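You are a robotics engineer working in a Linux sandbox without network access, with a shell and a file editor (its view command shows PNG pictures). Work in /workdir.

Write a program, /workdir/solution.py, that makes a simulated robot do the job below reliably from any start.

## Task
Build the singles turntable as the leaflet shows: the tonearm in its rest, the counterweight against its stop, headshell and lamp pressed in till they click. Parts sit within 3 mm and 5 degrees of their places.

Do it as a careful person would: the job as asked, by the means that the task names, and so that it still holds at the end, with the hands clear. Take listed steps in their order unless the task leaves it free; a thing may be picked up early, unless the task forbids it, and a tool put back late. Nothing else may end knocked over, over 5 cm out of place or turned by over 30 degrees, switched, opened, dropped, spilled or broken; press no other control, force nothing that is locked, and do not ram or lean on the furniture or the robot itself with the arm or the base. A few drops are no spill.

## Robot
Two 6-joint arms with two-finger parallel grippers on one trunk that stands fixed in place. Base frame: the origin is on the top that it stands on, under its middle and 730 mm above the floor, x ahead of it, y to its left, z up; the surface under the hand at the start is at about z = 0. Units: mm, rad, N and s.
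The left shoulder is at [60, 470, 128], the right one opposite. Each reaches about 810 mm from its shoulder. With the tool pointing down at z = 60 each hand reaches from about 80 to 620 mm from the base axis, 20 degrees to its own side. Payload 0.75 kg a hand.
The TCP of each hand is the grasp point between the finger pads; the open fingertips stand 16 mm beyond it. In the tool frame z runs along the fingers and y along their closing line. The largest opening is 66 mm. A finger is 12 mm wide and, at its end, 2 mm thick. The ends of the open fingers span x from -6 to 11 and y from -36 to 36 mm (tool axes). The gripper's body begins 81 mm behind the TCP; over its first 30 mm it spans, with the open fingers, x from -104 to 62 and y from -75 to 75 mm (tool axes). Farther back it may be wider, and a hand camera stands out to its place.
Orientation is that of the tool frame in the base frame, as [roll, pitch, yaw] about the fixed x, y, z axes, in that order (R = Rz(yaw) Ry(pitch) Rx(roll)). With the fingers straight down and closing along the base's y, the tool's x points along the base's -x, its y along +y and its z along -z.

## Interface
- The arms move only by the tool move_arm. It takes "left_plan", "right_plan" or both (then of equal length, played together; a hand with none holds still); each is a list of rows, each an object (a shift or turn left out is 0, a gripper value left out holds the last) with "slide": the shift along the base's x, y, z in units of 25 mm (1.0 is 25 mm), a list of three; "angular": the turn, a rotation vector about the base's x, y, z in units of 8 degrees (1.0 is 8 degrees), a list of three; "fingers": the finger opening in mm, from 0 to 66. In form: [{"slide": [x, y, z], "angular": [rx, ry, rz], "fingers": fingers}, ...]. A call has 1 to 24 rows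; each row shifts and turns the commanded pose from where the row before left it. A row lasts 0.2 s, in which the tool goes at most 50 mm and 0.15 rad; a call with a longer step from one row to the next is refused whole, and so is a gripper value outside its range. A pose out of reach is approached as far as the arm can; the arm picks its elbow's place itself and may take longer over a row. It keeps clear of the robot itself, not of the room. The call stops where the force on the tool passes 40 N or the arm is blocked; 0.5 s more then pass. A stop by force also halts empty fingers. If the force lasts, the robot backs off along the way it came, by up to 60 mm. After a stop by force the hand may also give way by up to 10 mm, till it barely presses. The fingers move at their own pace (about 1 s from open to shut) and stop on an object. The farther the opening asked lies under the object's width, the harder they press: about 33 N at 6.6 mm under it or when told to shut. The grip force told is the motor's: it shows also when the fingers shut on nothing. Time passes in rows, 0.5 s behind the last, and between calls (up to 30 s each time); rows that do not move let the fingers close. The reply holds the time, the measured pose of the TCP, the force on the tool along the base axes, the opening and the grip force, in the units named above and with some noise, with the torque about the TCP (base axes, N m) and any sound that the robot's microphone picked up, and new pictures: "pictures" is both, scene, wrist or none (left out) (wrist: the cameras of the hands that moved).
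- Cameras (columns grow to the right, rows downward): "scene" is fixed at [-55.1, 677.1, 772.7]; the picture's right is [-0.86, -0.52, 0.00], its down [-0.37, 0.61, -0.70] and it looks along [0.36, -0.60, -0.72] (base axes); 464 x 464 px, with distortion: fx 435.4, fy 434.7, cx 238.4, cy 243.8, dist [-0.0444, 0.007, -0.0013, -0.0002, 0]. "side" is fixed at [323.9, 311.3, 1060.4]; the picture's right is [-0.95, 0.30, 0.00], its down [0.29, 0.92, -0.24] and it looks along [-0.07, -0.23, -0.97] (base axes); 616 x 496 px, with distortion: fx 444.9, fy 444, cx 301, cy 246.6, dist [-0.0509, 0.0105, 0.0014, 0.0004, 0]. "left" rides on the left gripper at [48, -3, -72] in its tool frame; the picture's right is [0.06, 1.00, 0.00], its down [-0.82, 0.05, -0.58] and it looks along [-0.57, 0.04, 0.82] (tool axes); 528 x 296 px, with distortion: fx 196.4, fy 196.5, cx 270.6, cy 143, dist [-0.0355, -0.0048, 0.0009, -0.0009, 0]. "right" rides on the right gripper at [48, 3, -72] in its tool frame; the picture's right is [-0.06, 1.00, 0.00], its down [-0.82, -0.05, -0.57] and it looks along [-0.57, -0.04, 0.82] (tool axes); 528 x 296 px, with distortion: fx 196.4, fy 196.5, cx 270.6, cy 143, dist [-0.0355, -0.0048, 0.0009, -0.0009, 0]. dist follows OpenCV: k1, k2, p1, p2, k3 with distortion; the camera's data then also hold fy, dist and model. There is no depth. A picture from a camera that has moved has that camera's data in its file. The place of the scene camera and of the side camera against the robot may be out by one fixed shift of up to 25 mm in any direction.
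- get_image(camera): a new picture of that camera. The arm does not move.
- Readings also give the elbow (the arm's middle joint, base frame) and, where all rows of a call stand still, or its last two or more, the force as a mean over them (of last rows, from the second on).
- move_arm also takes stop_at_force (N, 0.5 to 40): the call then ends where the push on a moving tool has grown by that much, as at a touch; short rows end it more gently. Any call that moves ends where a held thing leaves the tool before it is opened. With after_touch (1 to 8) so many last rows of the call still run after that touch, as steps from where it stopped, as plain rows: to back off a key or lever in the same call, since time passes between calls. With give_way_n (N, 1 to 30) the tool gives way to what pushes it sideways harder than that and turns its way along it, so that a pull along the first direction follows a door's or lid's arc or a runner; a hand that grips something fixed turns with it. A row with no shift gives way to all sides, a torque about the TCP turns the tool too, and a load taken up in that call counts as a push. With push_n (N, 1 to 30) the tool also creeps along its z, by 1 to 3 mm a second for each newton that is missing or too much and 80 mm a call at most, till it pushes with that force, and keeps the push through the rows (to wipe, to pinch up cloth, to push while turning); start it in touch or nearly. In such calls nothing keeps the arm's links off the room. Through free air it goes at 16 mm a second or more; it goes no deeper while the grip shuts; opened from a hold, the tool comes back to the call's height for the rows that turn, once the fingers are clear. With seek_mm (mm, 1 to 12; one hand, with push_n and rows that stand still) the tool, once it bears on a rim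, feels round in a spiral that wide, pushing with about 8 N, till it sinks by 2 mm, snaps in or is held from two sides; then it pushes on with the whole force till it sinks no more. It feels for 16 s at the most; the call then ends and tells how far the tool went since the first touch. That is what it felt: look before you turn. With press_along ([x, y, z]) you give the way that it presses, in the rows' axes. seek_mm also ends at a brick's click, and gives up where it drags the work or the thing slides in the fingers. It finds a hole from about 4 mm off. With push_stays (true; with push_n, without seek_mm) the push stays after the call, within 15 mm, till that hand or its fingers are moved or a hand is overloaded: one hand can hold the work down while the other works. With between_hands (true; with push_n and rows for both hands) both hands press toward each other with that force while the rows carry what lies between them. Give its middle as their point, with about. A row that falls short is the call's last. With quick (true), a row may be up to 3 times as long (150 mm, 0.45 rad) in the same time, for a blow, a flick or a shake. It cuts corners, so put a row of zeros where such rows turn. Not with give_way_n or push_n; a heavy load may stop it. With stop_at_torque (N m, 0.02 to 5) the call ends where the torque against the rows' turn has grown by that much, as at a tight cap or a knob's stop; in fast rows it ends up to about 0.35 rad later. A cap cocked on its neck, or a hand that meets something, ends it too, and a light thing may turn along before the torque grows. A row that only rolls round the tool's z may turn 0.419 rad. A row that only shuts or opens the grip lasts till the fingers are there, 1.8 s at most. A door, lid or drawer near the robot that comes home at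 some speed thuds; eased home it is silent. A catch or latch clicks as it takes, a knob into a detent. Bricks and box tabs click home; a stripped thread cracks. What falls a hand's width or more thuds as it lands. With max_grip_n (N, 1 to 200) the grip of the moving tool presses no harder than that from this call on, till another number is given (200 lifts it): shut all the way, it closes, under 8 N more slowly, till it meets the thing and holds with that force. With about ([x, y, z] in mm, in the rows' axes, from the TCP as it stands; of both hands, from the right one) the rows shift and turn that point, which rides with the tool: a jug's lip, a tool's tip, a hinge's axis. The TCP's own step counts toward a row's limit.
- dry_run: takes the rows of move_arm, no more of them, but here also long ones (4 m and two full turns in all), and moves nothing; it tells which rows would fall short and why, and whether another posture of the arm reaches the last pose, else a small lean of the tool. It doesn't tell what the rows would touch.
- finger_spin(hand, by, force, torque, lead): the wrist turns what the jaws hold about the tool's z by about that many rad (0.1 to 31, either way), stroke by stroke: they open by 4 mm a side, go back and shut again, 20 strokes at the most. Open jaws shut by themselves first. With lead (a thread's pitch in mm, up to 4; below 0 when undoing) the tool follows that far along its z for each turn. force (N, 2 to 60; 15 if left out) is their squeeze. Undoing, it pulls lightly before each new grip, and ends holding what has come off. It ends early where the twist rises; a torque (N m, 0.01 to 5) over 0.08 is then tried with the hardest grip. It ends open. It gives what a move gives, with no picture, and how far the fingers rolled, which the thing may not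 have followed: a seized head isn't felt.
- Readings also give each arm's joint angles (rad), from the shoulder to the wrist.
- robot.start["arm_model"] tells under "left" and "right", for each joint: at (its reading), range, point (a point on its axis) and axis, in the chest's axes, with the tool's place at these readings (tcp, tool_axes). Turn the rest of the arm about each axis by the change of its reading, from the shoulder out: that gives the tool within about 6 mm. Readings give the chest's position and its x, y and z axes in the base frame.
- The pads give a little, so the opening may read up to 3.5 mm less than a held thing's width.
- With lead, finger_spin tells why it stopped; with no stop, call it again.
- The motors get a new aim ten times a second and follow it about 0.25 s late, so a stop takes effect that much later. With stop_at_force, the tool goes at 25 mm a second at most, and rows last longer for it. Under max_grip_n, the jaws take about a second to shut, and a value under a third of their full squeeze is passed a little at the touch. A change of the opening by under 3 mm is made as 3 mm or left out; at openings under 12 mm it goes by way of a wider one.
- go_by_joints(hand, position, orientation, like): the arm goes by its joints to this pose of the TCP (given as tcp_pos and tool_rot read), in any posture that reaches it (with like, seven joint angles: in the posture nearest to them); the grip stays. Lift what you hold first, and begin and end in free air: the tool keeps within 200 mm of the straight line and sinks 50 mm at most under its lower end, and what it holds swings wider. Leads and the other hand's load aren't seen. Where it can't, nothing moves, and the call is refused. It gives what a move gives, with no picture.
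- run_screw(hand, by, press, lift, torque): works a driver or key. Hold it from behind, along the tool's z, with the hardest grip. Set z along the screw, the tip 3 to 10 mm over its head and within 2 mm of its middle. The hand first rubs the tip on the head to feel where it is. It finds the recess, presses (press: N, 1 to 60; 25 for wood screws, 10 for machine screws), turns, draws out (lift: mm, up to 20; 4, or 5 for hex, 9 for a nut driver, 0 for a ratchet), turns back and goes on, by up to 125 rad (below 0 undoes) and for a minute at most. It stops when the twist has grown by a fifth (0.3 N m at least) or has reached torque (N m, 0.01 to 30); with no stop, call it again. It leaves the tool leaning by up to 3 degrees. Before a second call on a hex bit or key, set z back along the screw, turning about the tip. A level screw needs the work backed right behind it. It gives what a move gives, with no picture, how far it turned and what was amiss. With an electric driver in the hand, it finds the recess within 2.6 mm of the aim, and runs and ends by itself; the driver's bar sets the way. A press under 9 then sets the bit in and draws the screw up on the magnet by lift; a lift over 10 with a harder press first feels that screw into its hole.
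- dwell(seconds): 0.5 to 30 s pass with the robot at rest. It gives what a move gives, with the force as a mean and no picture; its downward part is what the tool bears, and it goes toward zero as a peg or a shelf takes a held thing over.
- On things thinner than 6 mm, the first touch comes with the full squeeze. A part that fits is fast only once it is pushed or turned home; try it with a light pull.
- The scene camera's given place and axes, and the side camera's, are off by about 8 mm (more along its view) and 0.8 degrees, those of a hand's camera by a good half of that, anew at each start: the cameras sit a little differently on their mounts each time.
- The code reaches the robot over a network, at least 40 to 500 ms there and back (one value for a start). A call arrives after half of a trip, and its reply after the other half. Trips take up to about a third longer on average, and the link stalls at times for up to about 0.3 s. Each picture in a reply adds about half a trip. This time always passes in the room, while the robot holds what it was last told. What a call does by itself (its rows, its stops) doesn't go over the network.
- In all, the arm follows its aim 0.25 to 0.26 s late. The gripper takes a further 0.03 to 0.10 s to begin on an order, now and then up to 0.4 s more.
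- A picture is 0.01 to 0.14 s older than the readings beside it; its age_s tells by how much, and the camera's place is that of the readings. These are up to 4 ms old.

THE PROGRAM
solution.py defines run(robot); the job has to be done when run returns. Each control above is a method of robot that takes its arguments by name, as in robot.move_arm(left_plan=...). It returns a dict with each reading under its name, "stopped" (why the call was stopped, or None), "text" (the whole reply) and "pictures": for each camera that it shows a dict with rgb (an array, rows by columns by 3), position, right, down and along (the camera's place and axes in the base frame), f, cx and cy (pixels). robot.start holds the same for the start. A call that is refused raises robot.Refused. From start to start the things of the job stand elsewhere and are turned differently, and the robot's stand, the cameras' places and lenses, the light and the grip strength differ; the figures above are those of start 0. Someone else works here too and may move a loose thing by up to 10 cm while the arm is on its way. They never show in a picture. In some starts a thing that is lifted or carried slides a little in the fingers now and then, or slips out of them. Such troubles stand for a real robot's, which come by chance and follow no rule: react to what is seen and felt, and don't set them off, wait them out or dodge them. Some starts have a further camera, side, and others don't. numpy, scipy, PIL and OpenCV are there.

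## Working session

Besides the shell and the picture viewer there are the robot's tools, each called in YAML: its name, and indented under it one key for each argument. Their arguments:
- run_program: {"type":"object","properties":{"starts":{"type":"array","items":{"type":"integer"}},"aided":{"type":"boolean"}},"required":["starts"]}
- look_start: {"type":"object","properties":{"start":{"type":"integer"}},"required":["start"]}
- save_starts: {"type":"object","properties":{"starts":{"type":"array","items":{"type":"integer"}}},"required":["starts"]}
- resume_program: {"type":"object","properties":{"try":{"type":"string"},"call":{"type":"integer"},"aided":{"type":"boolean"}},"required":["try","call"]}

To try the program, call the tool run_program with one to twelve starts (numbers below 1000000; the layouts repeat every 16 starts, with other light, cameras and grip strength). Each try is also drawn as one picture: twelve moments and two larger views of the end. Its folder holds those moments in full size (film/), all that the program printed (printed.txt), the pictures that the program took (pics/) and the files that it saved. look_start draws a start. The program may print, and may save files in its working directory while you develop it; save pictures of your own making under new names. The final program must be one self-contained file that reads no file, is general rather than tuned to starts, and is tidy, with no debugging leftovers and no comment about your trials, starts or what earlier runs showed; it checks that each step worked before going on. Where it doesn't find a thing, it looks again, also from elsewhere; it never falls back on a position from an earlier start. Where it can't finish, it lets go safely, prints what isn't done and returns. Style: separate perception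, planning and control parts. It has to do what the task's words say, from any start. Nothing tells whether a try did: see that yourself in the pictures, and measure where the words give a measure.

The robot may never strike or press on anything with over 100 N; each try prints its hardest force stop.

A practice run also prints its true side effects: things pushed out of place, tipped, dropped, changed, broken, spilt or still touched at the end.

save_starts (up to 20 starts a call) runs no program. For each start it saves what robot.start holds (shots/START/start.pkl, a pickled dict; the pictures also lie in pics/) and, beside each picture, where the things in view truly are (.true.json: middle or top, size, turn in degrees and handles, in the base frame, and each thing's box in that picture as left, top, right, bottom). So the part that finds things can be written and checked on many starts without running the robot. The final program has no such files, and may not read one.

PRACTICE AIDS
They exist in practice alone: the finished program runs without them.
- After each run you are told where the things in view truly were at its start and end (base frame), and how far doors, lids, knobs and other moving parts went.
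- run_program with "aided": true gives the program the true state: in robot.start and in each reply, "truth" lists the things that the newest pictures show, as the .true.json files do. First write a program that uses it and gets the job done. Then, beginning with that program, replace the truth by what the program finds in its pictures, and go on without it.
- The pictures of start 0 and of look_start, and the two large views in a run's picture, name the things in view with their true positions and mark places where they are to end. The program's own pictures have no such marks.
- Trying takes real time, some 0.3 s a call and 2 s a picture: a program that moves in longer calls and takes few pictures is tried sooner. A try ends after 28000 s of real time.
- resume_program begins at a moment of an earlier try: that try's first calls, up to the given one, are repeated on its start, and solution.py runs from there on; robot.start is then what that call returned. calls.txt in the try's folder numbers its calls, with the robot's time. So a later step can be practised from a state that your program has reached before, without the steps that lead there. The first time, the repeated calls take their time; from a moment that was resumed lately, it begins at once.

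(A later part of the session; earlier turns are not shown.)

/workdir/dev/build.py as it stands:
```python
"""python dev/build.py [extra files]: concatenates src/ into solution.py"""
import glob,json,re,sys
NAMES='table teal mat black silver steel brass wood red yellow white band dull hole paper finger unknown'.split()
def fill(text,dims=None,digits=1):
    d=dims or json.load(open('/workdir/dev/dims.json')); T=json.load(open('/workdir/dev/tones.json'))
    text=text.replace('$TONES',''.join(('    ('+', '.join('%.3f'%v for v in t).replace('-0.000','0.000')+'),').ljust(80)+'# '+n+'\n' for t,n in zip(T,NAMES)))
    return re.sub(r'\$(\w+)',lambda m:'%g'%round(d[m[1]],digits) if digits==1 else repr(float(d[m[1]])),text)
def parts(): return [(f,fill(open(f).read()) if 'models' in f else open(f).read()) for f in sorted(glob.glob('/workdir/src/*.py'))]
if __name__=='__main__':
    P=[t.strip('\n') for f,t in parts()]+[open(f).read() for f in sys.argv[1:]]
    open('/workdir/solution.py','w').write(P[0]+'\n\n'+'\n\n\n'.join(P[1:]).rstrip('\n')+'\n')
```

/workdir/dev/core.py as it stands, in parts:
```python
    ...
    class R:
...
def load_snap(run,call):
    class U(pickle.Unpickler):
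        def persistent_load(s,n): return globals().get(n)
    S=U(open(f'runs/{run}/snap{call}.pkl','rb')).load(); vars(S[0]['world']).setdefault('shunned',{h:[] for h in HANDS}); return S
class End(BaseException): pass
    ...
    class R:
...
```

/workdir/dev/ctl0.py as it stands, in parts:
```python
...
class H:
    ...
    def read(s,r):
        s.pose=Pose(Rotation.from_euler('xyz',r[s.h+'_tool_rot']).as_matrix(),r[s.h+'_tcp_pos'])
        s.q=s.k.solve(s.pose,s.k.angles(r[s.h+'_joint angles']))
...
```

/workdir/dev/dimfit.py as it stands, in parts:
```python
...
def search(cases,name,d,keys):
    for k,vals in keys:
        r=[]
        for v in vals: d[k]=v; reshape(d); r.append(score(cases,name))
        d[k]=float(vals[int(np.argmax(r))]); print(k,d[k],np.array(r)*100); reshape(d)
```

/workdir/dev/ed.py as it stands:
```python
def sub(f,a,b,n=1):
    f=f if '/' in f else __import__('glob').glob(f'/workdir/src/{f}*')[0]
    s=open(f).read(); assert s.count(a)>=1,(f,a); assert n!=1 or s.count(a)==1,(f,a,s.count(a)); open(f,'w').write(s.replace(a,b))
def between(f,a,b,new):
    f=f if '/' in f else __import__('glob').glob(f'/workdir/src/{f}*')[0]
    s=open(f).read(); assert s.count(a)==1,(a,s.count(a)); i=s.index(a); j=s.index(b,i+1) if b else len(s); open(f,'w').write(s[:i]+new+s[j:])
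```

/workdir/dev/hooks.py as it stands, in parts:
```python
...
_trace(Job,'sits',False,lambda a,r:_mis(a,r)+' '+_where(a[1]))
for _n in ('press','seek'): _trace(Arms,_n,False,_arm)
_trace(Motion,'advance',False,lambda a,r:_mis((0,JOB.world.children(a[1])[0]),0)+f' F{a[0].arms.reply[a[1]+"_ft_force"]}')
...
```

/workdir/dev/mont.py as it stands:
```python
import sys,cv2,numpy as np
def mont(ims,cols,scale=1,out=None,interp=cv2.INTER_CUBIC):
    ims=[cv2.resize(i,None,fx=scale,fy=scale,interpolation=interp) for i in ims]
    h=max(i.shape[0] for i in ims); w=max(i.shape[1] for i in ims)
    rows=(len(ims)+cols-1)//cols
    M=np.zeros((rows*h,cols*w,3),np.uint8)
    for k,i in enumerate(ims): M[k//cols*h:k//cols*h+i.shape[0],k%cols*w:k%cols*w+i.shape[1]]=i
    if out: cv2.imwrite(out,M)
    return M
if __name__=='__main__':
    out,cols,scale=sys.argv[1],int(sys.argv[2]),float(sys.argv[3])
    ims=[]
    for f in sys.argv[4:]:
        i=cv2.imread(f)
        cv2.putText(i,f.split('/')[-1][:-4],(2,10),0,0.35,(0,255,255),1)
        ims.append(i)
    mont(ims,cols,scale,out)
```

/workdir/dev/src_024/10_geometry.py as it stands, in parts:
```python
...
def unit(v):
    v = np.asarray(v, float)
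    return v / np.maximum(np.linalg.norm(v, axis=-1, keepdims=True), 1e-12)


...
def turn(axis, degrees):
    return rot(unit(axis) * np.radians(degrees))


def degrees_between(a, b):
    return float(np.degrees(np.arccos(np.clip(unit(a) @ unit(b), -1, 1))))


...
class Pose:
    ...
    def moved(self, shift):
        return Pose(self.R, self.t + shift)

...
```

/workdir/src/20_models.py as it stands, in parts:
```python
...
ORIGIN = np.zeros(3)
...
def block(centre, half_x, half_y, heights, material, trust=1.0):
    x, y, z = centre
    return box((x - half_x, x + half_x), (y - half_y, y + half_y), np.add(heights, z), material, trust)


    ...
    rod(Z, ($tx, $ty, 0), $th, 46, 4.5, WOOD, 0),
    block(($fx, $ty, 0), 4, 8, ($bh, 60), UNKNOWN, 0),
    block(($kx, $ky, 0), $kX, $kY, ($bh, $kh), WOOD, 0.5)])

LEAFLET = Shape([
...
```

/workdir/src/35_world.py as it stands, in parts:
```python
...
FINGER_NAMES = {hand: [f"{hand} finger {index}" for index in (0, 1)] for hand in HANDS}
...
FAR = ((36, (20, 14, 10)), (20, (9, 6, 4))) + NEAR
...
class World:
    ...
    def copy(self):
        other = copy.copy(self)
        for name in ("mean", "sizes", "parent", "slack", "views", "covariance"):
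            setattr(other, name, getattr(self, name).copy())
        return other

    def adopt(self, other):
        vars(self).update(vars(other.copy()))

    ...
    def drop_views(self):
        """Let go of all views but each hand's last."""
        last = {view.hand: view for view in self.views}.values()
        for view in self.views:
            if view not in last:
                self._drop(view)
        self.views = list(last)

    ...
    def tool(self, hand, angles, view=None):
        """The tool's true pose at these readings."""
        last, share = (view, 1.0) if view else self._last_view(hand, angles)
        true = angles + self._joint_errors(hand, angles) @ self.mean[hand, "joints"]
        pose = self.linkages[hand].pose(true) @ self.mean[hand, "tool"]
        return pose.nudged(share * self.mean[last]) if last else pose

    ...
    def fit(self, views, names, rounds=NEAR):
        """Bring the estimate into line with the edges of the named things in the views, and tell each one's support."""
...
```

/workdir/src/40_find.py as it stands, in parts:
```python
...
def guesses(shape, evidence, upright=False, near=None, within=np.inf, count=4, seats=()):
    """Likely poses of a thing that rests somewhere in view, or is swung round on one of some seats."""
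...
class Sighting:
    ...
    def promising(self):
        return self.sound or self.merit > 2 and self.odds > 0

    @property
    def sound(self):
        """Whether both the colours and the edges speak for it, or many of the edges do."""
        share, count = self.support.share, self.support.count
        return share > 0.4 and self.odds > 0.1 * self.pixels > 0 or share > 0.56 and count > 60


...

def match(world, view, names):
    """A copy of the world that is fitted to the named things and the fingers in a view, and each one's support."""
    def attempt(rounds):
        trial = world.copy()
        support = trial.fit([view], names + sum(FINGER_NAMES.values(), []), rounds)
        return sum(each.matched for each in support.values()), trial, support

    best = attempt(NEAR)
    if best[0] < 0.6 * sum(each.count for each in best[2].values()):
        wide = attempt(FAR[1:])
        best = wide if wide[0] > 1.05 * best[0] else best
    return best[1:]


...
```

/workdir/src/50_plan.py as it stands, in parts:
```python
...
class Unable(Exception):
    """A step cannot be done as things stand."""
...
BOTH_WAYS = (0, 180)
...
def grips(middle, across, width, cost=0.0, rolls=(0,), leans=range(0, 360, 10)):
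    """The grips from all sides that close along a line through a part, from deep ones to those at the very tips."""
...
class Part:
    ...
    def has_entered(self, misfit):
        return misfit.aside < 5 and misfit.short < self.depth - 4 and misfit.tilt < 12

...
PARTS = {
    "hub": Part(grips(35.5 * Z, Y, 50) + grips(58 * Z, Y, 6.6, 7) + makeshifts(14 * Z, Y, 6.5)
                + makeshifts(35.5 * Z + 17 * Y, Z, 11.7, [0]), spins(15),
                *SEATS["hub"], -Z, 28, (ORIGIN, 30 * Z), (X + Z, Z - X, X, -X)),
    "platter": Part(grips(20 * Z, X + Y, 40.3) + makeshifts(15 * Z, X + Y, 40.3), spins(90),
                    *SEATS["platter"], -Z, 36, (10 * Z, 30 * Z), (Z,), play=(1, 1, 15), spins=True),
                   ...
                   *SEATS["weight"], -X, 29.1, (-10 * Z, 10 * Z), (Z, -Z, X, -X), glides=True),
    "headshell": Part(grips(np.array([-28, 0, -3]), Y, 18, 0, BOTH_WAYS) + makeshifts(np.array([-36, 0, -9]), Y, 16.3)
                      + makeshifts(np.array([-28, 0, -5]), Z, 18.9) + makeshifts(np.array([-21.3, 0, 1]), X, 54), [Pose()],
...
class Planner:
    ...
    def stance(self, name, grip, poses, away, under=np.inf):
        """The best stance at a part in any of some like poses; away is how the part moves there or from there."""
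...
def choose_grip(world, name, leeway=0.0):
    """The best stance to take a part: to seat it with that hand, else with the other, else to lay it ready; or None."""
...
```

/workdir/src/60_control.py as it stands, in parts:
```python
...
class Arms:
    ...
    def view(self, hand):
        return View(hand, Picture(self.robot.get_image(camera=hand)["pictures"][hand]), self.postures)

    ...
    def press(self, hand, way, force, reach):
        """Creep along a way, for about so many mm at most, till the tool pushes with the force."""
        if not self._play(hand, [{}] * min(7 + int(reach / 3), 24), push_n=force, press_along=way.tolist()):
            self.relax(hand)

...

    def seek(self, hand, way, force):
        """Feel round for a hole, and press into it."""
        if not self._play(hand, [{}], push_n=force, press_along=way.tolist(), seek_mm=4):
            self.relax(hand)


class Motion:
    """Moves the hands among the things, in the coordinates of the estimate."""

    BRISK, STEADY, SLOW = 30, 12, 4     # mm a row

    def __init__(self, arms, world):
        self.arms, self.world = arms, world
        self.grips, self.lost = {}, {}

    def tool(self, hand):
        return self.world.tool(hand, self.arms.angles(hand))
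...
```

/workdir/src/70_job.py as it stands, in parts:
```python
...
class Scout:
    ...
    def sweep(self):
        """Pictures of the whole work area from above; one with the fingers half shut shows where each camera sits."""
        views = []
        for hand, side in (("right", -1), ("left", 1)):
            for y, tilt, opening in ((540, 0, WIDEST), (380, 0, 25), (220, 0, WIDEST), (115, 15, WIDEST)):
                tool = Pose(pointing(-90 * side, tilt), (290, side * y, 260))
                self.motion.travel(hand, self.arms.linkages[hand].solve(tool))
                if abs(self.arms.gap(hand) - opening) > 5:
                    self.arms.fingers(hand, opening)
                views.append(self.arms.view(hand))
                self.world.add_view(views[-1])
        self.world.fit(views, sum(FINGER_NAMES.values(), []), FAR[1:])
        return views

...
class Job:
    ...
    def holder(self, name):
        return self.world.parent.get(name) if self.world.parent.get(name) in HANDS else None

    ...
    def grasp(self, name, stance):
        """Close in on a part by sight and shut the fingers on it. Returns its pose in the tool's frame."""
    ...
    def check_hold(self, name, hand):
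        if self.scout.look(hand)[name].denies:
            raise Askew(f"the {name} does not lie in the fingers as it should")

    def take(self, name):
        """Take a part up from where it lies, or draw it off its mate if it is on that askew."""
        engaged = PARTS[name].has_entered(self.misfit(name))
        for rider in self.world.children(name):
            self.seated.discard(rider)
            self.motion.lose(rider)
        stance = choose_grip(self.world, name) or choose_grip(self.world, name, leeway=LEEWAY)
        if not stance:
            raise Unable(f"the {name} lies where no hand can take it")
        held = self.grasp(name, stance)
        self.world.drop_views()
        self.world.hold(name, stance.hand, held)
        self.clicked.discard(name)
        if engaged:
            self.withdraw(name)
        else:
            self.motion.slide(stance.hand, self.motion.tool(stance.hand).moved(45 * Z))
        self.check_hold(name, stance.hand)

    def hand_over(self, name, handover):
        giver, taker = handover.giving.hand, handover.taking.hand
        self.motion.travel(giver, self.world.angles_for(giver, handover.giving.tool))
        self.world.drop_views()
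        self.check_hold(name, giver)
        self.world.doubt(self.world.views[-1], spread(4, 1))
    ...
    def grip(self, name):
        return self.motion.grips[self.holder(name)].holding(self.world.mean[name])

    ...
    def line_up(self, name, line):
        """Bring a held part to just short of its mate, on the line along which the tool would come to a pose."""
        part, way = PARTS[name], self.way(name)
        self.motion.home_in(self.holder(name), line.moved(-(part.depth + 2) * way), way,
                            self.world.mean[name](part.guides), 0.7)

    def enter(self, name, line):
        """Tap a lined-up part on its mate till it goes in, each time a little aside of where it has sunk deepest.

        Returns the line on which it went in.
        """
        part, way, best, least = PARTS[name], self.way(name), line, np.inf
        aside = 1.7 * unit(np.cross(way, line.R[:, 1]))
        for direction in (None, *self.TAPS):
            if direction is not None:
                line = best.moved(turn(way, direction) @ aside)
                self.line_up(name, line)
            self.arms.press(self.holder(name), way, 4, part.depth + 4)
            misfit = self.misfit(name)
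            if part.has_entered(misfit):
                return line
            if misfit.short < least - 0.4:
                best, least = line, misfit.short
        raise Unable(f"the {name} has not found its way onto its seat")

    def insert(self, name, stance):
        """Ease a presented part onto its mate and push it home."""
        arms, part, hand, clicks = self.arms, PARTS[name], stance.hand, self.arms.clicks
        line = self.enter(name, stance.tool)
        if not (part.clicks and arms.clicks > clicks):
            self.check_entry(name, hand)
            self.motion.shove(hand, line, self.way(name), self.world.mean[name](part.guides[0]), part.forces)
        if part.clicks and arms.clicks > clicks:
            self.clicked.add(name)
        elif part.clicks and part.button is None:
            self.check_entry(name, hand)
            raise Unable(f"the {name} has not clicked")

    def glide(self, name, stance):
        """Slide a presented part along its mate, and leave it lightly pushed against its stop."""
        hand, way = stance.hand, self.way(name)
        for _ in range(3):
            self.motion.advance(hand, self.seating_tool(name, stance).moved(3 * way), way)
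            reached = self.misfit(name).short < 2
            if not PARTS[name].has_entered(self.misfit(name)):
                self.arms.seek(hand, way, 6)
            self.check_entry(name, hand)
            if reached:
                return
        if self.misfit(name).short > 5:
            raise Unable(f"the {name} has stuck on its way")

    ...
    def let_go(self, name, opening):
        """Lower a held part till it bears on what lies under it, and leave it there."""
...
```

```bash
cd /workdir; cp -r src dev/src_028; cat dev/ed.py; python - <<'E'
import sys; sys.path.insert(0,'dev')
from ed import *
sub('20','''    block(($fx, $ty, 0), 4, 8, ($bh, 60), UNKNOWN, 0),
''','''    block(($fx, $ty, 0), 4, 8, ($bh, 60), UNKNOWN, 0),
    *(block((70, -6 + side, 0), 14, 2, ($bh, 20), WOOD, 0) for side in (-12, 12)),
''')
sub('50','grips(np.array([-28, 0, -3]), Y, 18, 0, BOTH_WAYS)','grips(np.array([-28, 0, -1]), Y, 18, 0, BOTH_WAYS)')
sub('40','''        return self.sound or self.merit > 2 and self.odds > 0
''','''        return self.sound or self.merit > 2 and self.odds > 0
''')
sub('40','''        return share > 0.4 and self.odds > 0.1 * self.pixels > 0 or share > 0.56 and count > 60
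''','''        return self.merit > 0 and (share > 0.4 and self.odds > 0.1 * self.pixels > 0 or share > 0.56 and count > 60)
''')
sub('40','''def match(world, view, names):''','''def calibrate(world, hand, views):
    """Find where a hand's camera sits from the fingers in its views: the best of the fits from several first guesses."""
    def attempt(offset):
        trial = world.copy()
        trial.mean[hand, "mount"] = world.mean[hand, "mount"].moved(offset)
        return sum(each.matched for each in trial.fit(views, FINGER_NAMES[hand], FAR).values()), trial

    world.adopt(max(map(attempt, [ORIGIN, *itertools.product((-5, 5), repeat=3)]), key=lambda pair: pair[0])[1])


def match(world, view, names):''')
sub('70','''        self.world.fit(views, sum(FINGER_NAMES.values(), []), FAR[1:])
''','''            calibrate(self.world, hand, [view for view in views if view.hand == hand])
''')
between('60','''
    def seek(self''','''

class Motion''','')
sub('70','''        held = self.grasp(name, stance)
        self.world.drop_views()
''','''        held = self.grasp(name, stance)
        board = self.scout.support.get("board")
        self.world.drop_views()
''')
sub('70','''        self.check_hold(name, stance.hand)

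    def hand_over''','''        self.check_hold(name, stance.hand)
        if board and board.share > 0.6 and self.scout.support["board"].denies:
            self.world.shunned[stance.hand].append(stance.tool)
            self.let_go(name, stance.opening)
            raise Unable(f"the board has come up with the {name}")

    def hand_over''')
between('70','''    def enter(self''','''    def insert(self''','''    def enter(self, name, line, reach):
        """Tap a lined-up part on its mate till it goes in, each time a little aside of where it has sunk deepest.

        A tap goes so many mm at most. Returns the line on which the part went in.
        """
        part, hand, way = PARTS[name], self.holder(name), self.way(name)
        aside, guides = 1.7 * unit(np.cross(way, line.R[:, 1])), self.world.mean[name](part.guides)
        best, least = line, np.inf
        for direction in (None, *self.TAPS):
            if direction is not None:
                self.check_hold(name, hand)
                if np.linalg.norm(self.world.mean[name](part.guides) - guides, axis=1).max() > 3:
                    raise Unable(f"the {name} has shifted in the fingers")
                line = best.moved(turn(way, direction) @ aside)
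                self.line_up(name, line)
            self.arms.press(hand, way, 4, reach)
            misfit = self.misfit(name)
            if part.has_entered(misfit):
                return line
            if misfit.short < least - 0.4:
                best, least = line, misfit.short
        raise Unable(f"the {name} has not found its way onto its seat")

''')
sub('70','line = self.enter(name, stance.tool)','line = self.enter(name, stance.tool, part.depth + 4)')
sub('70','''        hand, way = stance.hand, self.way(name)
        for _ in range(3):''','''        hand, way = stance.hand, self.way(name)
        self.enter(name, stance.tool, 12)
        for _ in range(3):''')
sub('70','''            if not PARTS[name].has_entered(self.misfit(name)):
                self.arms.seek(hand, way, 6)
''','')
E
sed -i "s/for _n in ('press','seek')/for _n in ('press',)/" dev/hooks.py; diff -r dev/src_028 src; grep -n "def moved" -A4 src/10_geometry.py; cat dev/trace.py
```

```text
def sub(f,a,b,n=1):
    f=f if '/' in f else __import__('glob').glob(f'/workdir/src/{f}*')[0]
    s=open(f).read(); assert s.count(a)>=1,(f,a); assert n!=1 or s.count(a)==1,(f,a,s.count(a)); open(f,'w').write(s.replace(a,b))
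def between(f,a,b,new):
    f=f if '/' in f else __import__('glob').glob(f'/workdir/src/{f}*')[0]
    s=open(f).read(); assert s.count(a)==1,(a,s.count(a)); i=s.index(a); j=s.index(b,i+1) if b else len(s); open(f,'w').write(s[:i]+new+s[j:])
diff -r dev/src_028/20_models.py src/20_models.py
60a61
>     *(block((70, -6 + side, 0), 14, 2, ($bh, 20), WOOD, 0) for side in (-12, 12)),
diff -r dev/src_028/40_find.py src/40_find.py
195c195
<         return share > 0.4 and self.odds > 0.1 * self.pixels > 0 or share > 0.56 and count > 60
---
>         return self.merit > 0 and (share > 0.4 and self.odds > 0.1 * self.pixels > 0 or share > 0.56 and count > 60)
251a252,261
> 
> 
> def calibrate(world, hand, views):
>     """Find where a hand's camera sits from the fingers in its views: the best of the fits from several first guesses."""
>     def attempt(offset):
>         trial = world.copy()
>         trial.mean[hand, "mount"] = world.mean[hand, "mount"].moved(offset)
>         return sum(each.matched for each in trial.fit(views, FINGER_NAMES[hand], FAR).values()), trial
> 
>     world.adopt(max(map(attempt, [ORIGIN, *itertools.product((-5, 5), repeat=3)]), key=lambda pair: pair[0])[1])
diff -r dev/src_028/50_plan.py src/50_plan.py
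139c139
<     "headshell": Part(grips(np.array([-28, 0, -3]), Y, 18, 0, BOTH_WAYS) + makeshifts(np.array([-36, 0, -9]), Y, 16.3)
---
>     "headshell": Part(grips(np.array([-28, 0, -1]), Y, 18, 0, BOTH_WAYS) + makeshifts(np.array([-36, 0, -9]), Y, 16.3)
diff -r dev/src_028/60_control.py src/60_control.py
125,129d124
<     def seek(self, hand, way, force):
<         """Feel round for a hole, and press into it."""
<         if not self._play(hand, [{}], push_n=force, press_along=way.tolist(), seek_mm=4):
<             self.relax(hand)
< 
diff -r dev/src_028/70_job.py src/70_job.py
39c39
<         self.world.fit(views, sum(FINGER_NAMES.values(), []), FAR[1:])
---
>             calibrate(self.world, hand, [view for view in views if view.hand == hand])
201a202
>         board = self.scout.support.get("board")
209a211,214
>         if board and board.share > 0.6 and self.scout.support["board"].denies:
>             self.world.shunned[stance.hand].append(stance.tool)
>             self.let_go(name, stance.opening)
>             raise Unable(f"the board has come up with the {name}")
284c289
<     def enter(self, name, line):
---
>     def enter(self, name, line, reach):
287c292
<         Returns the line on which it went in.
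---
>         A tap goes so many mm at most. Returns the line on which the part went in.
289,290c294,296
<         part, way, best, least = PARTS[name], self.way(name), line, np.inf
<         aside = 1.7 * unit(np.cross(way, line.R[:, 1]))
---
>         part, hand, way = PARTS[name], self.holder(name), self.way(name)
>         aside, guides = 1.7 * unit(np.cross(way, line.R[:, 1])), self.world.mean[name](part.guides)
>         best, least = line, np.inf
292a299,301
>                 self.check_hold(name, hand)
>                 if np.linalg.norm(self.world.mean[name](part.guides) - guides, axis=1).max() > 3:
>                     raise Unable(f"the {name} has shifted in the fingers")
295c304
<             self.arms.press(self.holder(name), way, 4, part.depth + 4)
---
>             self.arms.press(hand, way, 4, reach)
306c315
<         line = self.enter(name, stance.tool)
---
>         line = self.enter(name, stance.tool, part.depth + 4)
318a328
>         self.enter(name, stance.tool, 12)
322,323d331
<             if not PARTS[name].has_entered(self.misfit(name)):
<                 self.arms.seek(hand, way, 6)
77:    def moved(self, shift):
78-        return Pose(self.R, self.t + shift)
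79-
80-    def nudged(self, step):
81-        """Shifted by step[:3] and turned by step[3:] about its own origin, both in the outer axes."""
# dev harness: records calls, traces job steps, replays an earlier record before going live
import pickle as _pickle, traceback as _tb, time as _time, json as _json, os as _os
np.set_printoptions(precision=1,suppress=True,linewidth=220)
_TRUE={'spoked platter':'platter','spindle hub':'hub','tonearm':'tonearm','centre adapter':'adapter','counterweight':'weight','headshell':'headshell','stylus lamp':'lamp','turntable plinth':'plinth','parts board':'board','turntable leaflet':'leaflet'}
class Done(BaseException): pass
class Rec:
    def __init__(s,robot,old=None):
        s.robot=robot; s.old=old or []; s.start=old[0][2] if old else robot.start; s.Refused=robot.Refused if robot else ValueError
        s.log=[('start',{},s.start)]; s.notes=[]; s.depth=0; s.t0=_time.time(); s.truth={}; s.snaps=[]
    def __getattr__(s,n):
        def g(**k):
            if len(s.log)<len(s.old):
                n0,k0,r=s.old[len(s.log)]
                if n0!=n or set(k0)!=set(k): raise Done(f'replay differs at {len(s.log)}: {n0} {set(k0)} / {n} {set(k)}')
            elif s.robot is None: raise Done('end of record')
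            else:
                try: r=getattr(s.robot,n)(**k)
                except s.Refused as e: r=('refused',str(e))
            s.log.append((n,k,r))
            if isinstance(r,tuple): s.note('REFUSED',r[1][:200]); raise s.Refused(r[1])
            for t in r.get('truth') or []: s.truth[_TRUE.get(t['name'],t['name'])]=t
            lines=[l for l in r.get('text','').split('\n') if l and not l.startswith(('time_s','left_','right_','chest','truth','left joints','right joints','stopped in'))]
            if n!='get_image' and (lines or r.get('stopped')): s.note('>>',(r.get('stopped') or '').replace('; the commanded pose is now the measured one','').replace('stopped in ',''),' | '.join(lines)[:400])
            return r
        return g
    def note(s,*a):
        line=f'{len(s.log)-1:4d} '+' '*s.depth+' '.join(str(x) for x in a); s.notes.append(line)
        if s.robot is None and _os.environ.get('V'): print(line,flush=True)
    def save(s):
        for n,k,r in s.log:
            if isinstance(r,dict):
                for p in r.get('pictures',{}).values(): p['rgb']=np.asarray(p['rgb'],np.uint8)
        _pickle.dump((s.log,s.notes),open('rec.pkl','wb')); open('notes.txt','w').write('\n'.join(s.notes)+'\n')
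REC=None; JOB=None
def _short(v):
    if isinstance(v,Stance): return f"<{v.hand} w{v.grip.width:g} d{v.grip.spot[2]:g} lean{degrees_between(v.tool.R[:,2],-Z):.0f} op{v.opening:.0f} c{v.cost:.1f}>"
    if isinstance(v,Misfit): return f'aside {v.aside:.1f} short {v.short:.1f} tilt {v.tilt:.1f}'
    if isinstance(v,Support): return f'{v.share*100:.0f}/{v.count:.0f}'
    if isinstance(v,Handover): return _short(v.giving)+_short(v.taking)+f' c{v.cost:.1f}'
    if isinstance(v,Pose): return str(v.t)
    if isinstance(v,(float,np.floating)): return f'{v:.2f}'
    if isinstance(v,tuple): return ' '.join(map(_short,v))
    if isinstance(v,(str,int,bool,np.bool_)): return str(v)
    if isinstance(v,dict) and v and isinstance(next(iter(v.values())),Support): return ' '.join(f'{k[:4]}{s.share*100:.0f}/{s.count:.0f}'+'!'*int(s.denies) for k,s in v.items() if s.count>8 and 'finger' not in k)
    if isinstance(v,list) and v and isinstance(v[0],Sighting): return ' '.join(f'[m{f.merit:.0f} s{f.support.share:.2f}/{f.support.count:.0f} o{f.odds/max(f.pixels,1):.1f}]' for f in v[:3])
    return ''
def _where(name):
    W=JOB.world
    if name not in W.parent: return '-'
    P=JOB.motion.pose(name); c=P(SHAPES[name].centre)
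    out=f'{name} at {c} tilt {degrees_between(P.R[:,2],Z):.1f}'
    if name in REC.truth: t=REC.truth[name]; out+=f" true-est {np.array(t['centre'])-c} tilt {t['tilt']} yaw {t['yaw']}"
    return out
def _trace(owner,name,enter=False,after=None):
    f=owner[name] if isinstance(owner,dict) else getattr(owner,name,None)
    if f is None: return
    def g(*a,**k):
        label=name+' '+' '.join(x for x in a if isinstance(x,str)); t=_time.time()
        if enter: REC.note(label,f'({_time.time()-REC.t0:.0f}s)'); REC.depth+=1
        try: r=f(*a,**k)
        except Unable as e:
            if not hasattr(e,'noted'): e.noted=1; REC.note('UNABLE',label,':',e)
            raise
        except Exception:
            if name in ('fit','review','put_down','withdraw','survey'): REC.note('CRASH',_tb.format_exc()[-700:].replace('\n',' / '))
            raise
        finally: REC.depth-=enter
        extra=after(a,r) if after else ''
        if not enter or _short(r) or extra: REC.note('='+label,_short(r),extra,f'{_time.time()-t:.0f}s' if _time.time()-t>5 and not enter else '')
        return r
    if isinstance(owner,dict): owner[name]=g
    else: setattr(owner,name,g)
def _held(a,r):
    W=JOB.world; n=[n for n,p in W.parent.items() if p==a[1]]
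    return '' if not n else f'| held {W.mean[n[0]].t} ax {W.mean[n[0]].R[:,2]*57.3} gap {JOB.arms.gap(a[1])} | '+_where(n[0])
import io as _io
class _P(_pickle.Pickler):
    def persistent_id(s,o): return o.__name__ if isinstance(o,type) and globals().get(o.__name__) is o and o.__module__==Pose.__module__ else 'REC' if o is REC else None
class _U(_pickle.Unpickler):
    def persistent_load(s,n): return globals()[n]
def snap(extra=None):
    if REC.robot is None: return
    with open(f'snap{len(REC.log)-1}.pkl','wb') as f: _P(f).dump((vars(JOB),extra))
def _snapping(owner,name):
    f=getattr(owner,name)
    def g(*a,**k): snap((name,a[1:])); return f(*a,**k)
    setattr(owner,name,g)
exec(open('/workdir/dev/hooks.py').read())
_run=run
def run(robot,old=None,cfg=None):
    global REC
    cfg=cfg or (_json.load(open('/workdir/dev/cfg.json')) if robot else {})
    REC=Rec(robot,old); init=Job.__init__
    def grab(s,r):
        global JOB; JOB=s
        if not cfg.get('resume'): return init(s,r)
        state,extra=_U(open(f"/workdir/runs/{cfg['resume']}/snap{cfg['call']}.pkl",'rb')).load(); vars(s).update(state); s.seated=set(s.seated); vars(s.world).setdefault('shunned',{h:[] for h in HANDS}); s.clicked=set(state.get('clicked',state.get('pressed')))
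        REC.log+=[('skipped',{},{})]*cfg['call']
        if cfg.get('exec'): exec(open('/workdir/dev/'+cfg['exec']).read(),globals()); experiment(s,*extra[1])
    Job.__init__=grab
    try: _run(REC)
    except Done as e: print(e)
    except Exception: REC.note(_tb.format_exc()[-900:]); print(_tb.format_exc().strip().split('\n')[-1])
    Job.__init__=init
    if robot: REC.note('END',f'{_time.time()-REC.t0:.0f}s'); REC.save()
```

```bash
cd /workdir; export OMP_NUM_THREADS=1 OPENBLAS_NUM_THREADS=1; cat > dev/q5.py <<'E'
import sys; sys.path.insert(0,'/workdir/dev')
from core import *
import re
for run in ['028_start139','028_start135','028_start143','028_start129','028_start137','024_start117']:
    notes=open(f'runs/{run}/notes.txt').read()
    c=int(re.search(r'(\d+) fit weight',notes)[1]); W=load_snap(run,c)[0]['world']
    s=choose_grip(W,'weight'); print(run,'weight',s.hand,s.grip.spot,round(s.cost,1),round(degrees_between(s.tool.R[:,2],-Z)),s.opening,end=' | ')
    c=int(re.search(r'(\d+) fit headshell',notes)[1]); W=load_snap(run,c)[0]['world']
    s=choose_grip(W,'headshell'); print('headshell',s.hand,s.grip.spot,round(s.cost,1),round(degrees_between(s.tool.R[:,2],-Z)),s.opening,flush=True)
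E
time python dev/q5.py; python dev/build.py dev/trace.py
```

```text
028_start139 weight right [2.2 0.  8. ] 0.0 0 49.5 | headshell right [2.2 0.  4. ] 0.4 0 36
028_start135 weight right [2.2 0.  8. ] 0.0 0 49.5 | headshell right [2.2 0.  8. ] 0.0 0 36
028_start143 weight right [2.2 0.  8. ] 0.0 0 49.5 | headshell right [2.2 0.  4. ] 0.6 0 36
028_start129 weight right [2.2 0.  8. ] 0.1 0 49.5 | headshell right [2.2 0.  4. ] 0.4 0 36
028_start137 weight right [2.2 0.  8. ] 0.1 0 49.5 | headshell right [2.2 0.  4. ] 0.6 0 36
024_start117 weight right [2.2 0.  8. ] 0.0 0 49.5 | headshell right [2.2 0.  4. ] 0.4 0 36
real	0m6.928s
user	0m6.655s
sys	0m0.134s
```

```bash
cd /workdir; export OMP_NUM_THREADS=1 OPENBLAS_NUM_THREADS=1; sed -i 's/grips(np.array(\[-28, 0, -1\]), Y, 18, 0, BOTH_WAYS)/grips(np.array([-28, 0, 3]), Y, 18, 0, BOTH_WAYS)/' src/50_plan.py; python dev/q5.py; python dev/build.py dev/trace.py
```

```text
028_start139 weight right [2.2 0.  8. ] 0.0 0 49.5 | headshell right [2.2 0.  4. ] 0.0 0 36
028_start135 weight right [2.2 0.  8. ] 0.0 0 49.5 | headshell right [2.2 0.  4. ] 0.0 0 36
028_start143 weight right [2.2 0.  8. ] 0.0 0 49.5 | headshell right [2.2 0.  4. ] 0.0 0 36
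028_start129 weight right [2.2 0.  8. ] 0.1 0 49.5 | headshell right [2.2 0.  4. ] 0.1 0 36
028_start137 weight right [2.2 0.  8. ] 0.1 0 49.5 | headshell right [2.2 0.  4. ] 0.1 0 36
024_start117 weight right [2.2 0.  8. ] 0.0 0 49.5 | headshell right [2.2 0.  4. ] 0.0 0 36
```

run_program:
  starts: [133,134,144,145,146,147,148,151,153,155,157,159]
  aided: true

```text
start 133: the program ran to its end; ended at 773 s after 334 calls; force stops 0; side effects: none; picture: runs/029_start133/film.png
truly, at the start (base frame, mm): spoked platter middle [289.0, 458.0, 12.0], turned -6.0 degrees; spindle hub middle [164.0, -204.0, 39.0], turned -75.0 degrees; tonearm middle [427.0, -312.0, 45.0], turned -79.0 degrees; centre adapter middle [282.0, -331.0, 18.0], turned -10.0 degrees; counterweight middle [466.0, -234.0, 32.0], turned -79.0 degrees; headshell middle [327.0, -260.0, 35.0], turned -79.0 degrees; stylus lamp middle [352.0, -197.0, 24.0], turned 23.0 degrees; turntable plinth middle [325.0, 100.0, 54.0], turned -90.0 degrees; parts board middle [396.0, -241.0, 31.0], turned -79.0 degrees; turntable leaflet middle [605.0, 133.0, 133.0], turned -95.0 degrees
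truly, at the end (base frame, mm): spoked platter middle [330.0, 140.0, 66.0], turned -60.0 degrees; spindle hub middle [330.0, 140.0, 61.0], turned 162.0 degrees; tonearm middle [357.0, -5.0, 91.0], turned -91.0 degrees; centre adapter middle [330.0, 140.0, 86.0], turned -121.0 degrees; counterweight middle [425.0, -6.0, 101.0], turned 89.0 degrees; headshell middle [253.0, -4.0, 97.0], turned -91.0 degrees; stylus lamp middle [228.0, 65.0, 71.0], turned 170.0 degrees; parts board middle [396.0, -241.0, 31.0], turned -79.0 degrees; turntable plinth middle [325.0, 100.0, 54.0], turned -90.0 degrees
The turntable is built.

start 134: the program ran to its end; ended at 800 s after 339 calls; force stops 0; side effects: none; picture: runs/029_start134/film.png
truly, at the start (base frame, mm): spoked platter middle [212.0, 316.0, 12.0], turned 175.0 degrees; spindle hub middle [330.0, -145.0, 39.0], turned 84.0 degrees; tonearm middle [190.0, -322.0, 45.0], turned -97.0 degrees; centre adapter middle [440.0, -221.0, 8.0], turned 130.0 degrees; counterweight middle [250.0, -259.0, 32.0], turned -97.0 degrees; headshell middle [110.0, -242.0, 35.0], turned -97.0 degrees; stylus lamp middle [140.0, -150.0, 24.0], turned -22.0 degrees; turntable plinth middle [275.0, 50.0, 54.0], turned -90.0 degrees; turntable leaflet middle [573.0, 126.0, 133.0], turned -95.0 degrees; parts board middle [182.0, -245.0, 31.0], turned -97.0 degrees
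truly, at the end (base frame, mm): spoked platter middle [280.0, 90.0, 66.0], turned 121.0 degrees; spindle hub middle [280.0, 90.0, 61.0], turned 98.0 degrees; tonearm middle [307.0, -55.0, 91.0], turned -90.0 degrees; centre adapter middle [280.0, 90.0, 86.0], turned -33.0 degrees; counterweight middle [376.0, -55.0, 101.0], turned -90.0 degrees; headshell middle [203.0, -54.0, 97.0], turned -90.0 degrees; stylus lamp middle [178.0, 15.0, 71.0], turned -64.0 degrees; parts board middle [182.0, -245.0, 31.0], turned -97.0 degrees
The turntable is built.

start 144: the program ran to its end; ended at 734 s after 318 calls; force stops 0; side effects: none; picture: runs/029_start144/film.png
truly, at the start (base frame, mm): spoked platter middle [340.0, 432.0, 12.0], turned 85.0 degrees; spindle hub middle [498.0, -243.0, 39.0], turned -92.0 degrees; tonearm middle [376.0, -308.0, 45.0], turned -78.0 degrees; centre adapter middle [159.0, -10.0, 8.0], turned 97.0 degrees; counterweight middle [413.0, -229.0, 32.0], turned -78.0 degrees; headshell middle [274.0, -258.0, 35.0], turned -78.0 degrees; stylus lamp middle [320.0, -232.0, 24.0], turned 74.0 degrees; turntable plinth middle [325.0, 100.0, 54.0], turned -90.0 degrees; parts board middle [343.0, -238.0, 31.0], turned -78.0 degrees; turntable leaflet middle [599.0, 160.0, 133.0], turned -96.0 degrees
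truly, at the end (base frame, mm): spoked platter middle [330.0, 140.0, 66.0], turned 46.0 degrees; spindle hub middle [330.0, 140.0, 61.0], turned -36.0 degrees; tonearm middle [357.0, -5.0, 91.0], turned -91.0 degrees; centre adapter middle [330.0, 140.0, 86.0], turned 68.0 degrees; counterweight middle [425.0, -6.0, 101.0], turned 90.0 degrees; headshell middle [253.0, -4.0, 97.0], turned -91.0 degrees; stylus lamp middle [228.0, 65.0, 71.0], turned -50.0 degrees; parts board middle [343.0, -238.0, 31.0], turned -78.0 degrees; turntable plinth middle [325.0, 100.0, 54.0], turned -90.0 degrees
The turntable is built.

start 145: the program ran to its end; ended at 857 s after 347 calls; force stops 0; side effects: none; picture: runs/029_start145/film.png
truly, at the start (base frame, mm): spoked platter middle [294.0, 387.0, 12.0], turned -83.0 degrees; spindle hub middle [89.0, -98.0, 39.0], turned 179.0 degrees; tonearm middle [243.0, -280.0, 45.0], turned -90.0 degrees; centre adapter middle [237.0, -346.0, 8.0], turned -163.0 degrees; counterweight middle [295.0, -211.0, 32.0], turned -90.0 degrees; headshell middle [154.0, -210.0, 35.0], turned -90.0 degrees; stylus lamp middle [206.0, -124.0, 24.0], turned -90.0 degrees; parts board middle [225.0, -205.0, 31.0], turned -90.0 degrees; turntable plinth middle [225.0, 100.0, 54.0], turned -90.0 degrees; turntable leaflet middle [537.0, 23.0, 133.0], turned -83.0 degrees
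truly, at the end (base frame, mm): spoked platter middle [230.0, 141.0, 66.0], turned -149.0 degrees; spindle hub middle [230.0, 140.0, 61.0], turned -105.0 degrees; tonearm middle [257.0, -5.0, 91.0], turned -90.0 degrees; centre adapter middle [230.0, 140.0, 86.0], turned 165.0 degrees; counterweight middle [326.0, -5.0, 101.0], turned -90.0 degrees; headshell middle [153.0, -4.0, 97.0], turned -90.0 degrees; stylus lamp middle [128.0, 65.0, 71.0], turned -110.0 degrees; parts board middle [225.0, -205.0, 31.0], turned -90.0 degrees; turntable plinth middle [225.0, 100.0, 54.0], turned -90.0 degrees
Trouble: the fingers have not got hold of the lamp.
The turntable is built.

start 146: the program ran to its end; ended at 861 s after 320 calls; force stops 0; side effects: none; picture: runs/029_start146/film.png
truly, at the start (base frame, mm): spoked platter middle [155.0, 270.0, 12.0], turned -92.0 degrees; spindle hub middle [442.0, -92.0, 39.0], turned 60.0 degrees; tonearm middle [324.0, -465.0, 45.0], turned -84.0 degrees; centre adapter middle [319.0, -230.0, 8.0], turned -167.0 degrees; counterweight middle [369.0, -391.0, 32.0], turned -84.0 degrees; headshell middle [228.0, -405.0, 35.0], turned -84.0 degrees; stylus lamp middle [268.0, -314.0, 23.0], turned -73.0 degrees; parts board middle [299.0, -393.0, 31.0], turned -84.0 degrees; turntable plinth middle [275.0, -50.0, 54.0], turned -90.0 degrees
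truly, at the end (base frame, mm): spoked platter middle [280.0, -10.0, 66.0], turned -119.0 degrees; spindle hub middle [280.0, -10.0, 61.0], turned 117.0 degrees; tonearm middle [308.0, -155.0, 91.0], turned -90.0 degrees; centre adapter middle [280.0, -10.0, 86.0], turned 76.0 degrees; counterweight middle [376.0, -155.0, 101.0], turned -90.0 degrees; headshell middle [204.0, -155.0, 97.0], turned -90.0 degrees; stylus lamp middle [178.0, -85.0, 71.0], turned -177.0 degrees; parts board middle [299.0, -393.0, 31.0], turned -84.0 degrees
The turntable is built.

start 147: the program ran to its end; ended at 799 s after 330 calls; force stops 0; side effects: none; picture: runs/029_start147/film.png
truly, at the start (base frame, mm): spoked platter middle [247.0, 395.0, 12.0], turned -104.0 degrees; spindle hub middle [495.0, 38.0, 39.0], turned -77.0 degrees; tonearm middle [333.0, -307.0, 45.0], turned -86.0 degrees; centre adapter middle [482.0, -122.0, 8.0], turned -91.0 degrees; counterweight middle [381.0, -234.0, 32.0], turned -86.0 degrees; headshell middle [240.0, -243.0, 35.0], turned -86.0 degrees; stylus lamp middle [270.0, -79.0, 8.0], turned -171.0 degrees; turntable plinth middle [325.0, 100.0, 54.0], turned -90.0 degrees; parts board middle [311.0, -233.0, 31.0], turned -86.0 degrees; turntable leaflet middle [664.0, 54.0, 133.0], turned -92.0 degrees
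truly, at the end (base frame, mm): spoked platter middle [330.0, 140.0, 66.0], turned -149.0 degrees; spindle hub middle [330.0, 140.0, 61.0], turned -92.0 degrees; tonearm middle [358.0, -5.0, 91.0], turned -90.0 degrees; centre adapter middle [330.0, 141.0, 86.0], turned -29.0 degrees; counterweight middle [426.0, -5.0, 101.0], turned 90.0 degrees; headshell middle [253.0, -4.0, 97.0], turned -90.0 degrees; stylus lamp middle [228.0, 65.0, 71.0], turned -62.0 degrees; parts board middle [311.0, -233.0, 31.0], turned -86.0 degrees; turntable plinth middle [325.0, 100.0, 54.0], turned -90.0 degrees
The turntable is built.

start 148: the program ran to its end; ended at 957 s after 395 calls; force stops 0; side effects: none; picture: runs/029_start148/film.png
truly, at the start (base frame, mm): spoked platter middle [334.0, 333.0, 12.0], turned -16.0 degrees; spindle hub middle [358.0, -218.0, 55.0], turned 4.0 degrees; tonearm middle [341.0, -366.0, 45.0], turned -98.0 degrees; centre adapter middle [216.0, -185.0, 17.0], turned -43.0 degrees; counterweight middle [402.0, -305.0, 32.0], turned -98.0 degrees; headshell middle [262.0, -285.0, 35.0], turned -98.0 degrees; stylus lamp middle [291.0, -246.0, 24.0], turned -144.0 degrees; turntable plinth middle [275.0, 50.0, 54.0], turned -90.0 degrees; parts board middle [334.0, -290.0, 31.0], turned -98.0 degrees; turntable leaflet middle [615.0, 52.0, 133.0], turned -91.0 degrees
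truly, at the end (base frame, mm): spoked platter middle [280.0, 90.0, 66.0], turned 45.0 degrees; spindle hub middle [280.0, 90.0, 61.0], turned 27.0 degrees; tonearm middle [307.0, -55.0, 91.0], turned -90.0 degrees; centre adapter middle [280.0, 90.0, 86.0], turned -134.0 degrees; counterweight middle [377.0, -55.0, 101.0], turned -90.0 degrees; headshell middle [203.0, -54.0, 97.0], turned -90.0 degrees; stylus lamp middle [178.0, 15.0, 71.0], turned -177.0 degrees; parts board middle [334.0, -290.0, 31.0], turned -98.0 degrees
Trouble: the platter has slipped out of the fingers.
Trouble: the platter has slipped out of the fingers.
Trouble: the platter has slipped out of the fingers.
Trouble: the platter has slipped out of the fingers.
The turntable is built.

start 151: the program ran to its end; ended at 938 s after 380 calls; force stops 0; side effects: none; picture: runs/029_start151/film.png
truly, at the start (base frame, mm): spoked platter middle [239.0, 385.0, 12.0], turned 81.0 degrees; spindle hub middle [112.0, -300.0, 39.0], turned 65.0 degrees; tonearm middle [302.0, -349.0, 45.0], turned -77.0 degrees; centre adapter middle [391.0, -233.0, 17.0], turned 174.0 degrees; counterweight middle [338.0, -269.0, 32.0], turned -77.0 degrees; headshell middle [200.0, -301.0, 35.0], turned -77.0 degrees; stylus lamp middle [209.0, -175.0, 21.0], turned 106.0 degrees; turntable plinth middle [275.0, 50.0, 54.0], turned -90.0 degrees; turntable leaflet middle [544.0, 35.0, 133.0], turned -86.0 degrees; parts board middle [268.0, -280.0, 31.0], turned -77.0 degrees
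truly, at the end (base frame, mm): spoked platter middle [280.0, 90.0, 66.0], turned 15.0 degrees; spindle hub middle [280.0, 90.0, 61.0], turned -84.0 degrees; tonearm middle [307.0, -55.0, 91.0], turned -90.0 degrees; centre adapter middle [280.0, 90.0, 86.0], turned -90.0 degrees; counterweight middle [376.0, -55.0, 101.0], turned -90.0 degrees; headshell middle [203.0, -54.0, 97.0], turned -90.0 degrees; stylus lamp middle [178.0, 15.0, 71.0], turned -87.0 degrees; parts board middle [268.0, -280.0, 31.0], turned -77.0 degrees
The turntable is built.

start 153: the program ran to its end; ended at 1076 s after 415 calls; force stops 0; side effects: none; picture: runs/029_start153/film.png
truly, at the start (base frame, mm): spoked platter middle [238.0, 302.0, 12.0], turned 58.0 degrees; spindle hub middle [402.0, -424.0, 39.0], turned -104.0 degrees; tonearm middle [278.0, -386.0, 45.0], turned -106.0 degrees; centre adapter middle [418.0, -308.0, 17.0], turned -22.0 degrees; counterweight middle [347.0, -334.0, 32.0], turned -106.0 degrees; headshell middle [211.0, -295.0, 35.0], turned -106.0 degrees; stylus lamp middle [311.0, -168.0, 7.0], turned -47.0 degrees; turntable plinth middle [275.0, 0.0, 54.0], turned -90.0 degrees; parts board middle [281.0, -309.0, 31.0], turned -106.0 degrees; turntable leaflet middle [585.0, 59.0, 133.0], turned -92.0 degrees
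truly, at the end (base frame, mm): spoked platter middle [280.0, 40.0, 66.0], turned 31.0 degrees; spindle hub middle [280.0, 40.0, 61.0], turned -62.0 degrees; tonearm middle [308.0, -105.0, 91.0], turned -90.0 degrees; centre adapter middle [280.0, 40.0, 86.0], turned 55.0 degrees; counterweight middle [376.0, -105.0, 101.0], turned -90.0 degrees; headshell middle [203.0, -104.0, 97.0], turned -90.0 degrees; stylus lamp middle [178.0, -35.0, 71.0], turned -25.0 degrees; parts board middle [281.0, -309.0, 31.0], turned -105.0 degrees
Trouble: the lamp has shifted in the fingers.
The turntable is built.

start 155: the program ran to its end; ended at 777 s after 327 calls; force stops 0; side effects: none; picture: runs/029_start155/film.png
truly, at the start (base frame, mm): spoked platter middle [290.0, 367.0, 12.0], turned 145.0 degrees; spindle hub middle [59.0, -223.0, 39.0], turned 5.0 degrees; tonearm middle [286.0, -391.0, 45.0], turned -81.0 degrees; centre adapter middle [394.0, -120.0, 8.0], turned 165.0 degrees; counterweight middle [328.0, -315.0, 32.0], turned -81.0 degrees; headshell middle [188.0, -335.0, 35.0], turned -81.0 degrees; stylus lamp middle [274.0, -193.0, 7.0], turned 98.0 degrees; parts board middle [258.0, -319.0, 31.0], turned -81.0 degrees; turntable leaflet middle [555.0, -81.0, 133.0], turned -92.0 degrees
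truly, at the end (base frame, mm): spoked platter middle [230.0, 41.0, 66.0], turned 120.0 degrees; spindle hub middle [230.0, 40.0, 61.0], turned 5.0 degrees; tonearm middle [257.0, -105.0, 91.0], turned -90.0 degrees; centre adapter middle [230.0, 40.0, 86.0], turned -136.0 degrees; counterweight middle [326.0, -105.0, 101.0], turned -90.0 degrees; headshell middle [153.0, -106.0, 97.0], turned -90.0 degrees; stylus lamp middle [128.0, -35.0, 71.0], turned -47.0 degrees; parts board middle [258.0, -319.0, 31.0], turned -81.0 degrees
The turntable is built.

start 157: the program ran to its end; ended at 920 s after 400 calls; force stops 0; side effects: none; picture: runs/029_start157/film.png
truly, at the start (base frame, mm): spoked platter middle [223.0, 260.0, 12.0], turned -115.0 degrees; spindle hub middle [336.0, -559.0, 39.0], turned 90.0 degrees; tonearm middle [343.0, -480.0, 45.0], turned -90.0 degrees; centre adapter middle [173.0, -313.0, 8.0], turned 59.0 degrees; counterweight middle [395.0, -411.0, 32.0], turned -90.0 degrees; headshell middle [254.0, -410.0, 35.0], turned -90.0 degrees; stylus lamp middle [308.0, -396.0, 24.0], turned -31.0 degrees; parts board middle [325.0, -405.0, 31.0], turned -90.0 degrees; turntable plinth middle [325.0, -100.0, 54.0], turned -90.0 degrees; turntable leaflet middle [632.0, -124.0, 133.0], turned -86.0 degrees
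truly, at the end (base frame, mm): spoked platter middle [330.0, -60.0, 66.0], turned -75.0 degrees; spindle hub middle [330.0, -60.0, 61.0], turned 169.0 degrees; tonearm middle [357.0, -205.0, 91.0], turned -90.0 degrees; centre adapter middle [330.0, -60.0, 86.0], turned 74.0 degrees; counterweight middle [426.0, -205.0, 101.0], turned -90.0 degrees; headshell middle [253.0, -206.0, 97.0], turned -90.0 degrees; stylus lamp middle [228.0, -135.0, 71.0], turned 107.0 degrees; parts board middle [325.0, -405.0, 31.0], turned -90.0 degrees; turntable plinth middle [325.0, -100.0, 54.0], turned -90.0 degrees
Trouble: the hub has slipped out of the fingers.
Trouble: the platter has slipped out of the fingers.
The turntable is built.

start 159: the program ran to its end; ended at 772 s after 325 calls; force stops 0; side effects: none; picture: runs/029_start159/film.png
truly, at the start (base frame, mm): spoked platter middle [283.0, 293.0, 12.0], turned 163.0 degrees; spindle hub middle [328.0, -243.0, 41.0], turned -152.0 degrees; tonearm middle [364.0, -416.0, 45.0], turned -77.0 degrees; centre adapter middle [440.0, -224.0, 16.0], turned -149.0 degrees; counterweight middle [400.0, -337.0, 32.0], turned -77.0 degrees; headshell middle [261.0, -368.0, 35.0], turned -77.0 degrees; stylus lamp middle [216.0, -240.0, 7.0], turned -49.0 degrees; turntable plinth middle [275.0, 0.0, 54.0], turned -90.0 degrees; turntable leaflet middle [570.0, 80.0, 133.0], turned -82.0 degrees; parts board middle [330.0, -347.0, 31.0], turned -77.0 degrees
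truly, at the end (base frame, mm): spoked platter middle [280.0, 40.0, 66.0], turned 120.0 degrees; spindle hub middle [280.0, 40.0, 61.0], turned 78.0 degrees; tonearm middle [308.0, -105.0, 91.0], turned -90.0 degrees; centre adapter middle [280.0, 40.0, 86.0], turned -104.0 degrees; counterweight middle [376.0, -105.0, 101.0], turned -90.0 degrees; headshell middle [203.0, -105.0, 97.0], turned -90.0 degrees; stylus lamp middle [178.0, -35.0, 71.0], turned 72.0 degrees; parts board middle [330.0, -347.0, 31.0], turned -77.0 degrees
The turntable is built.
```

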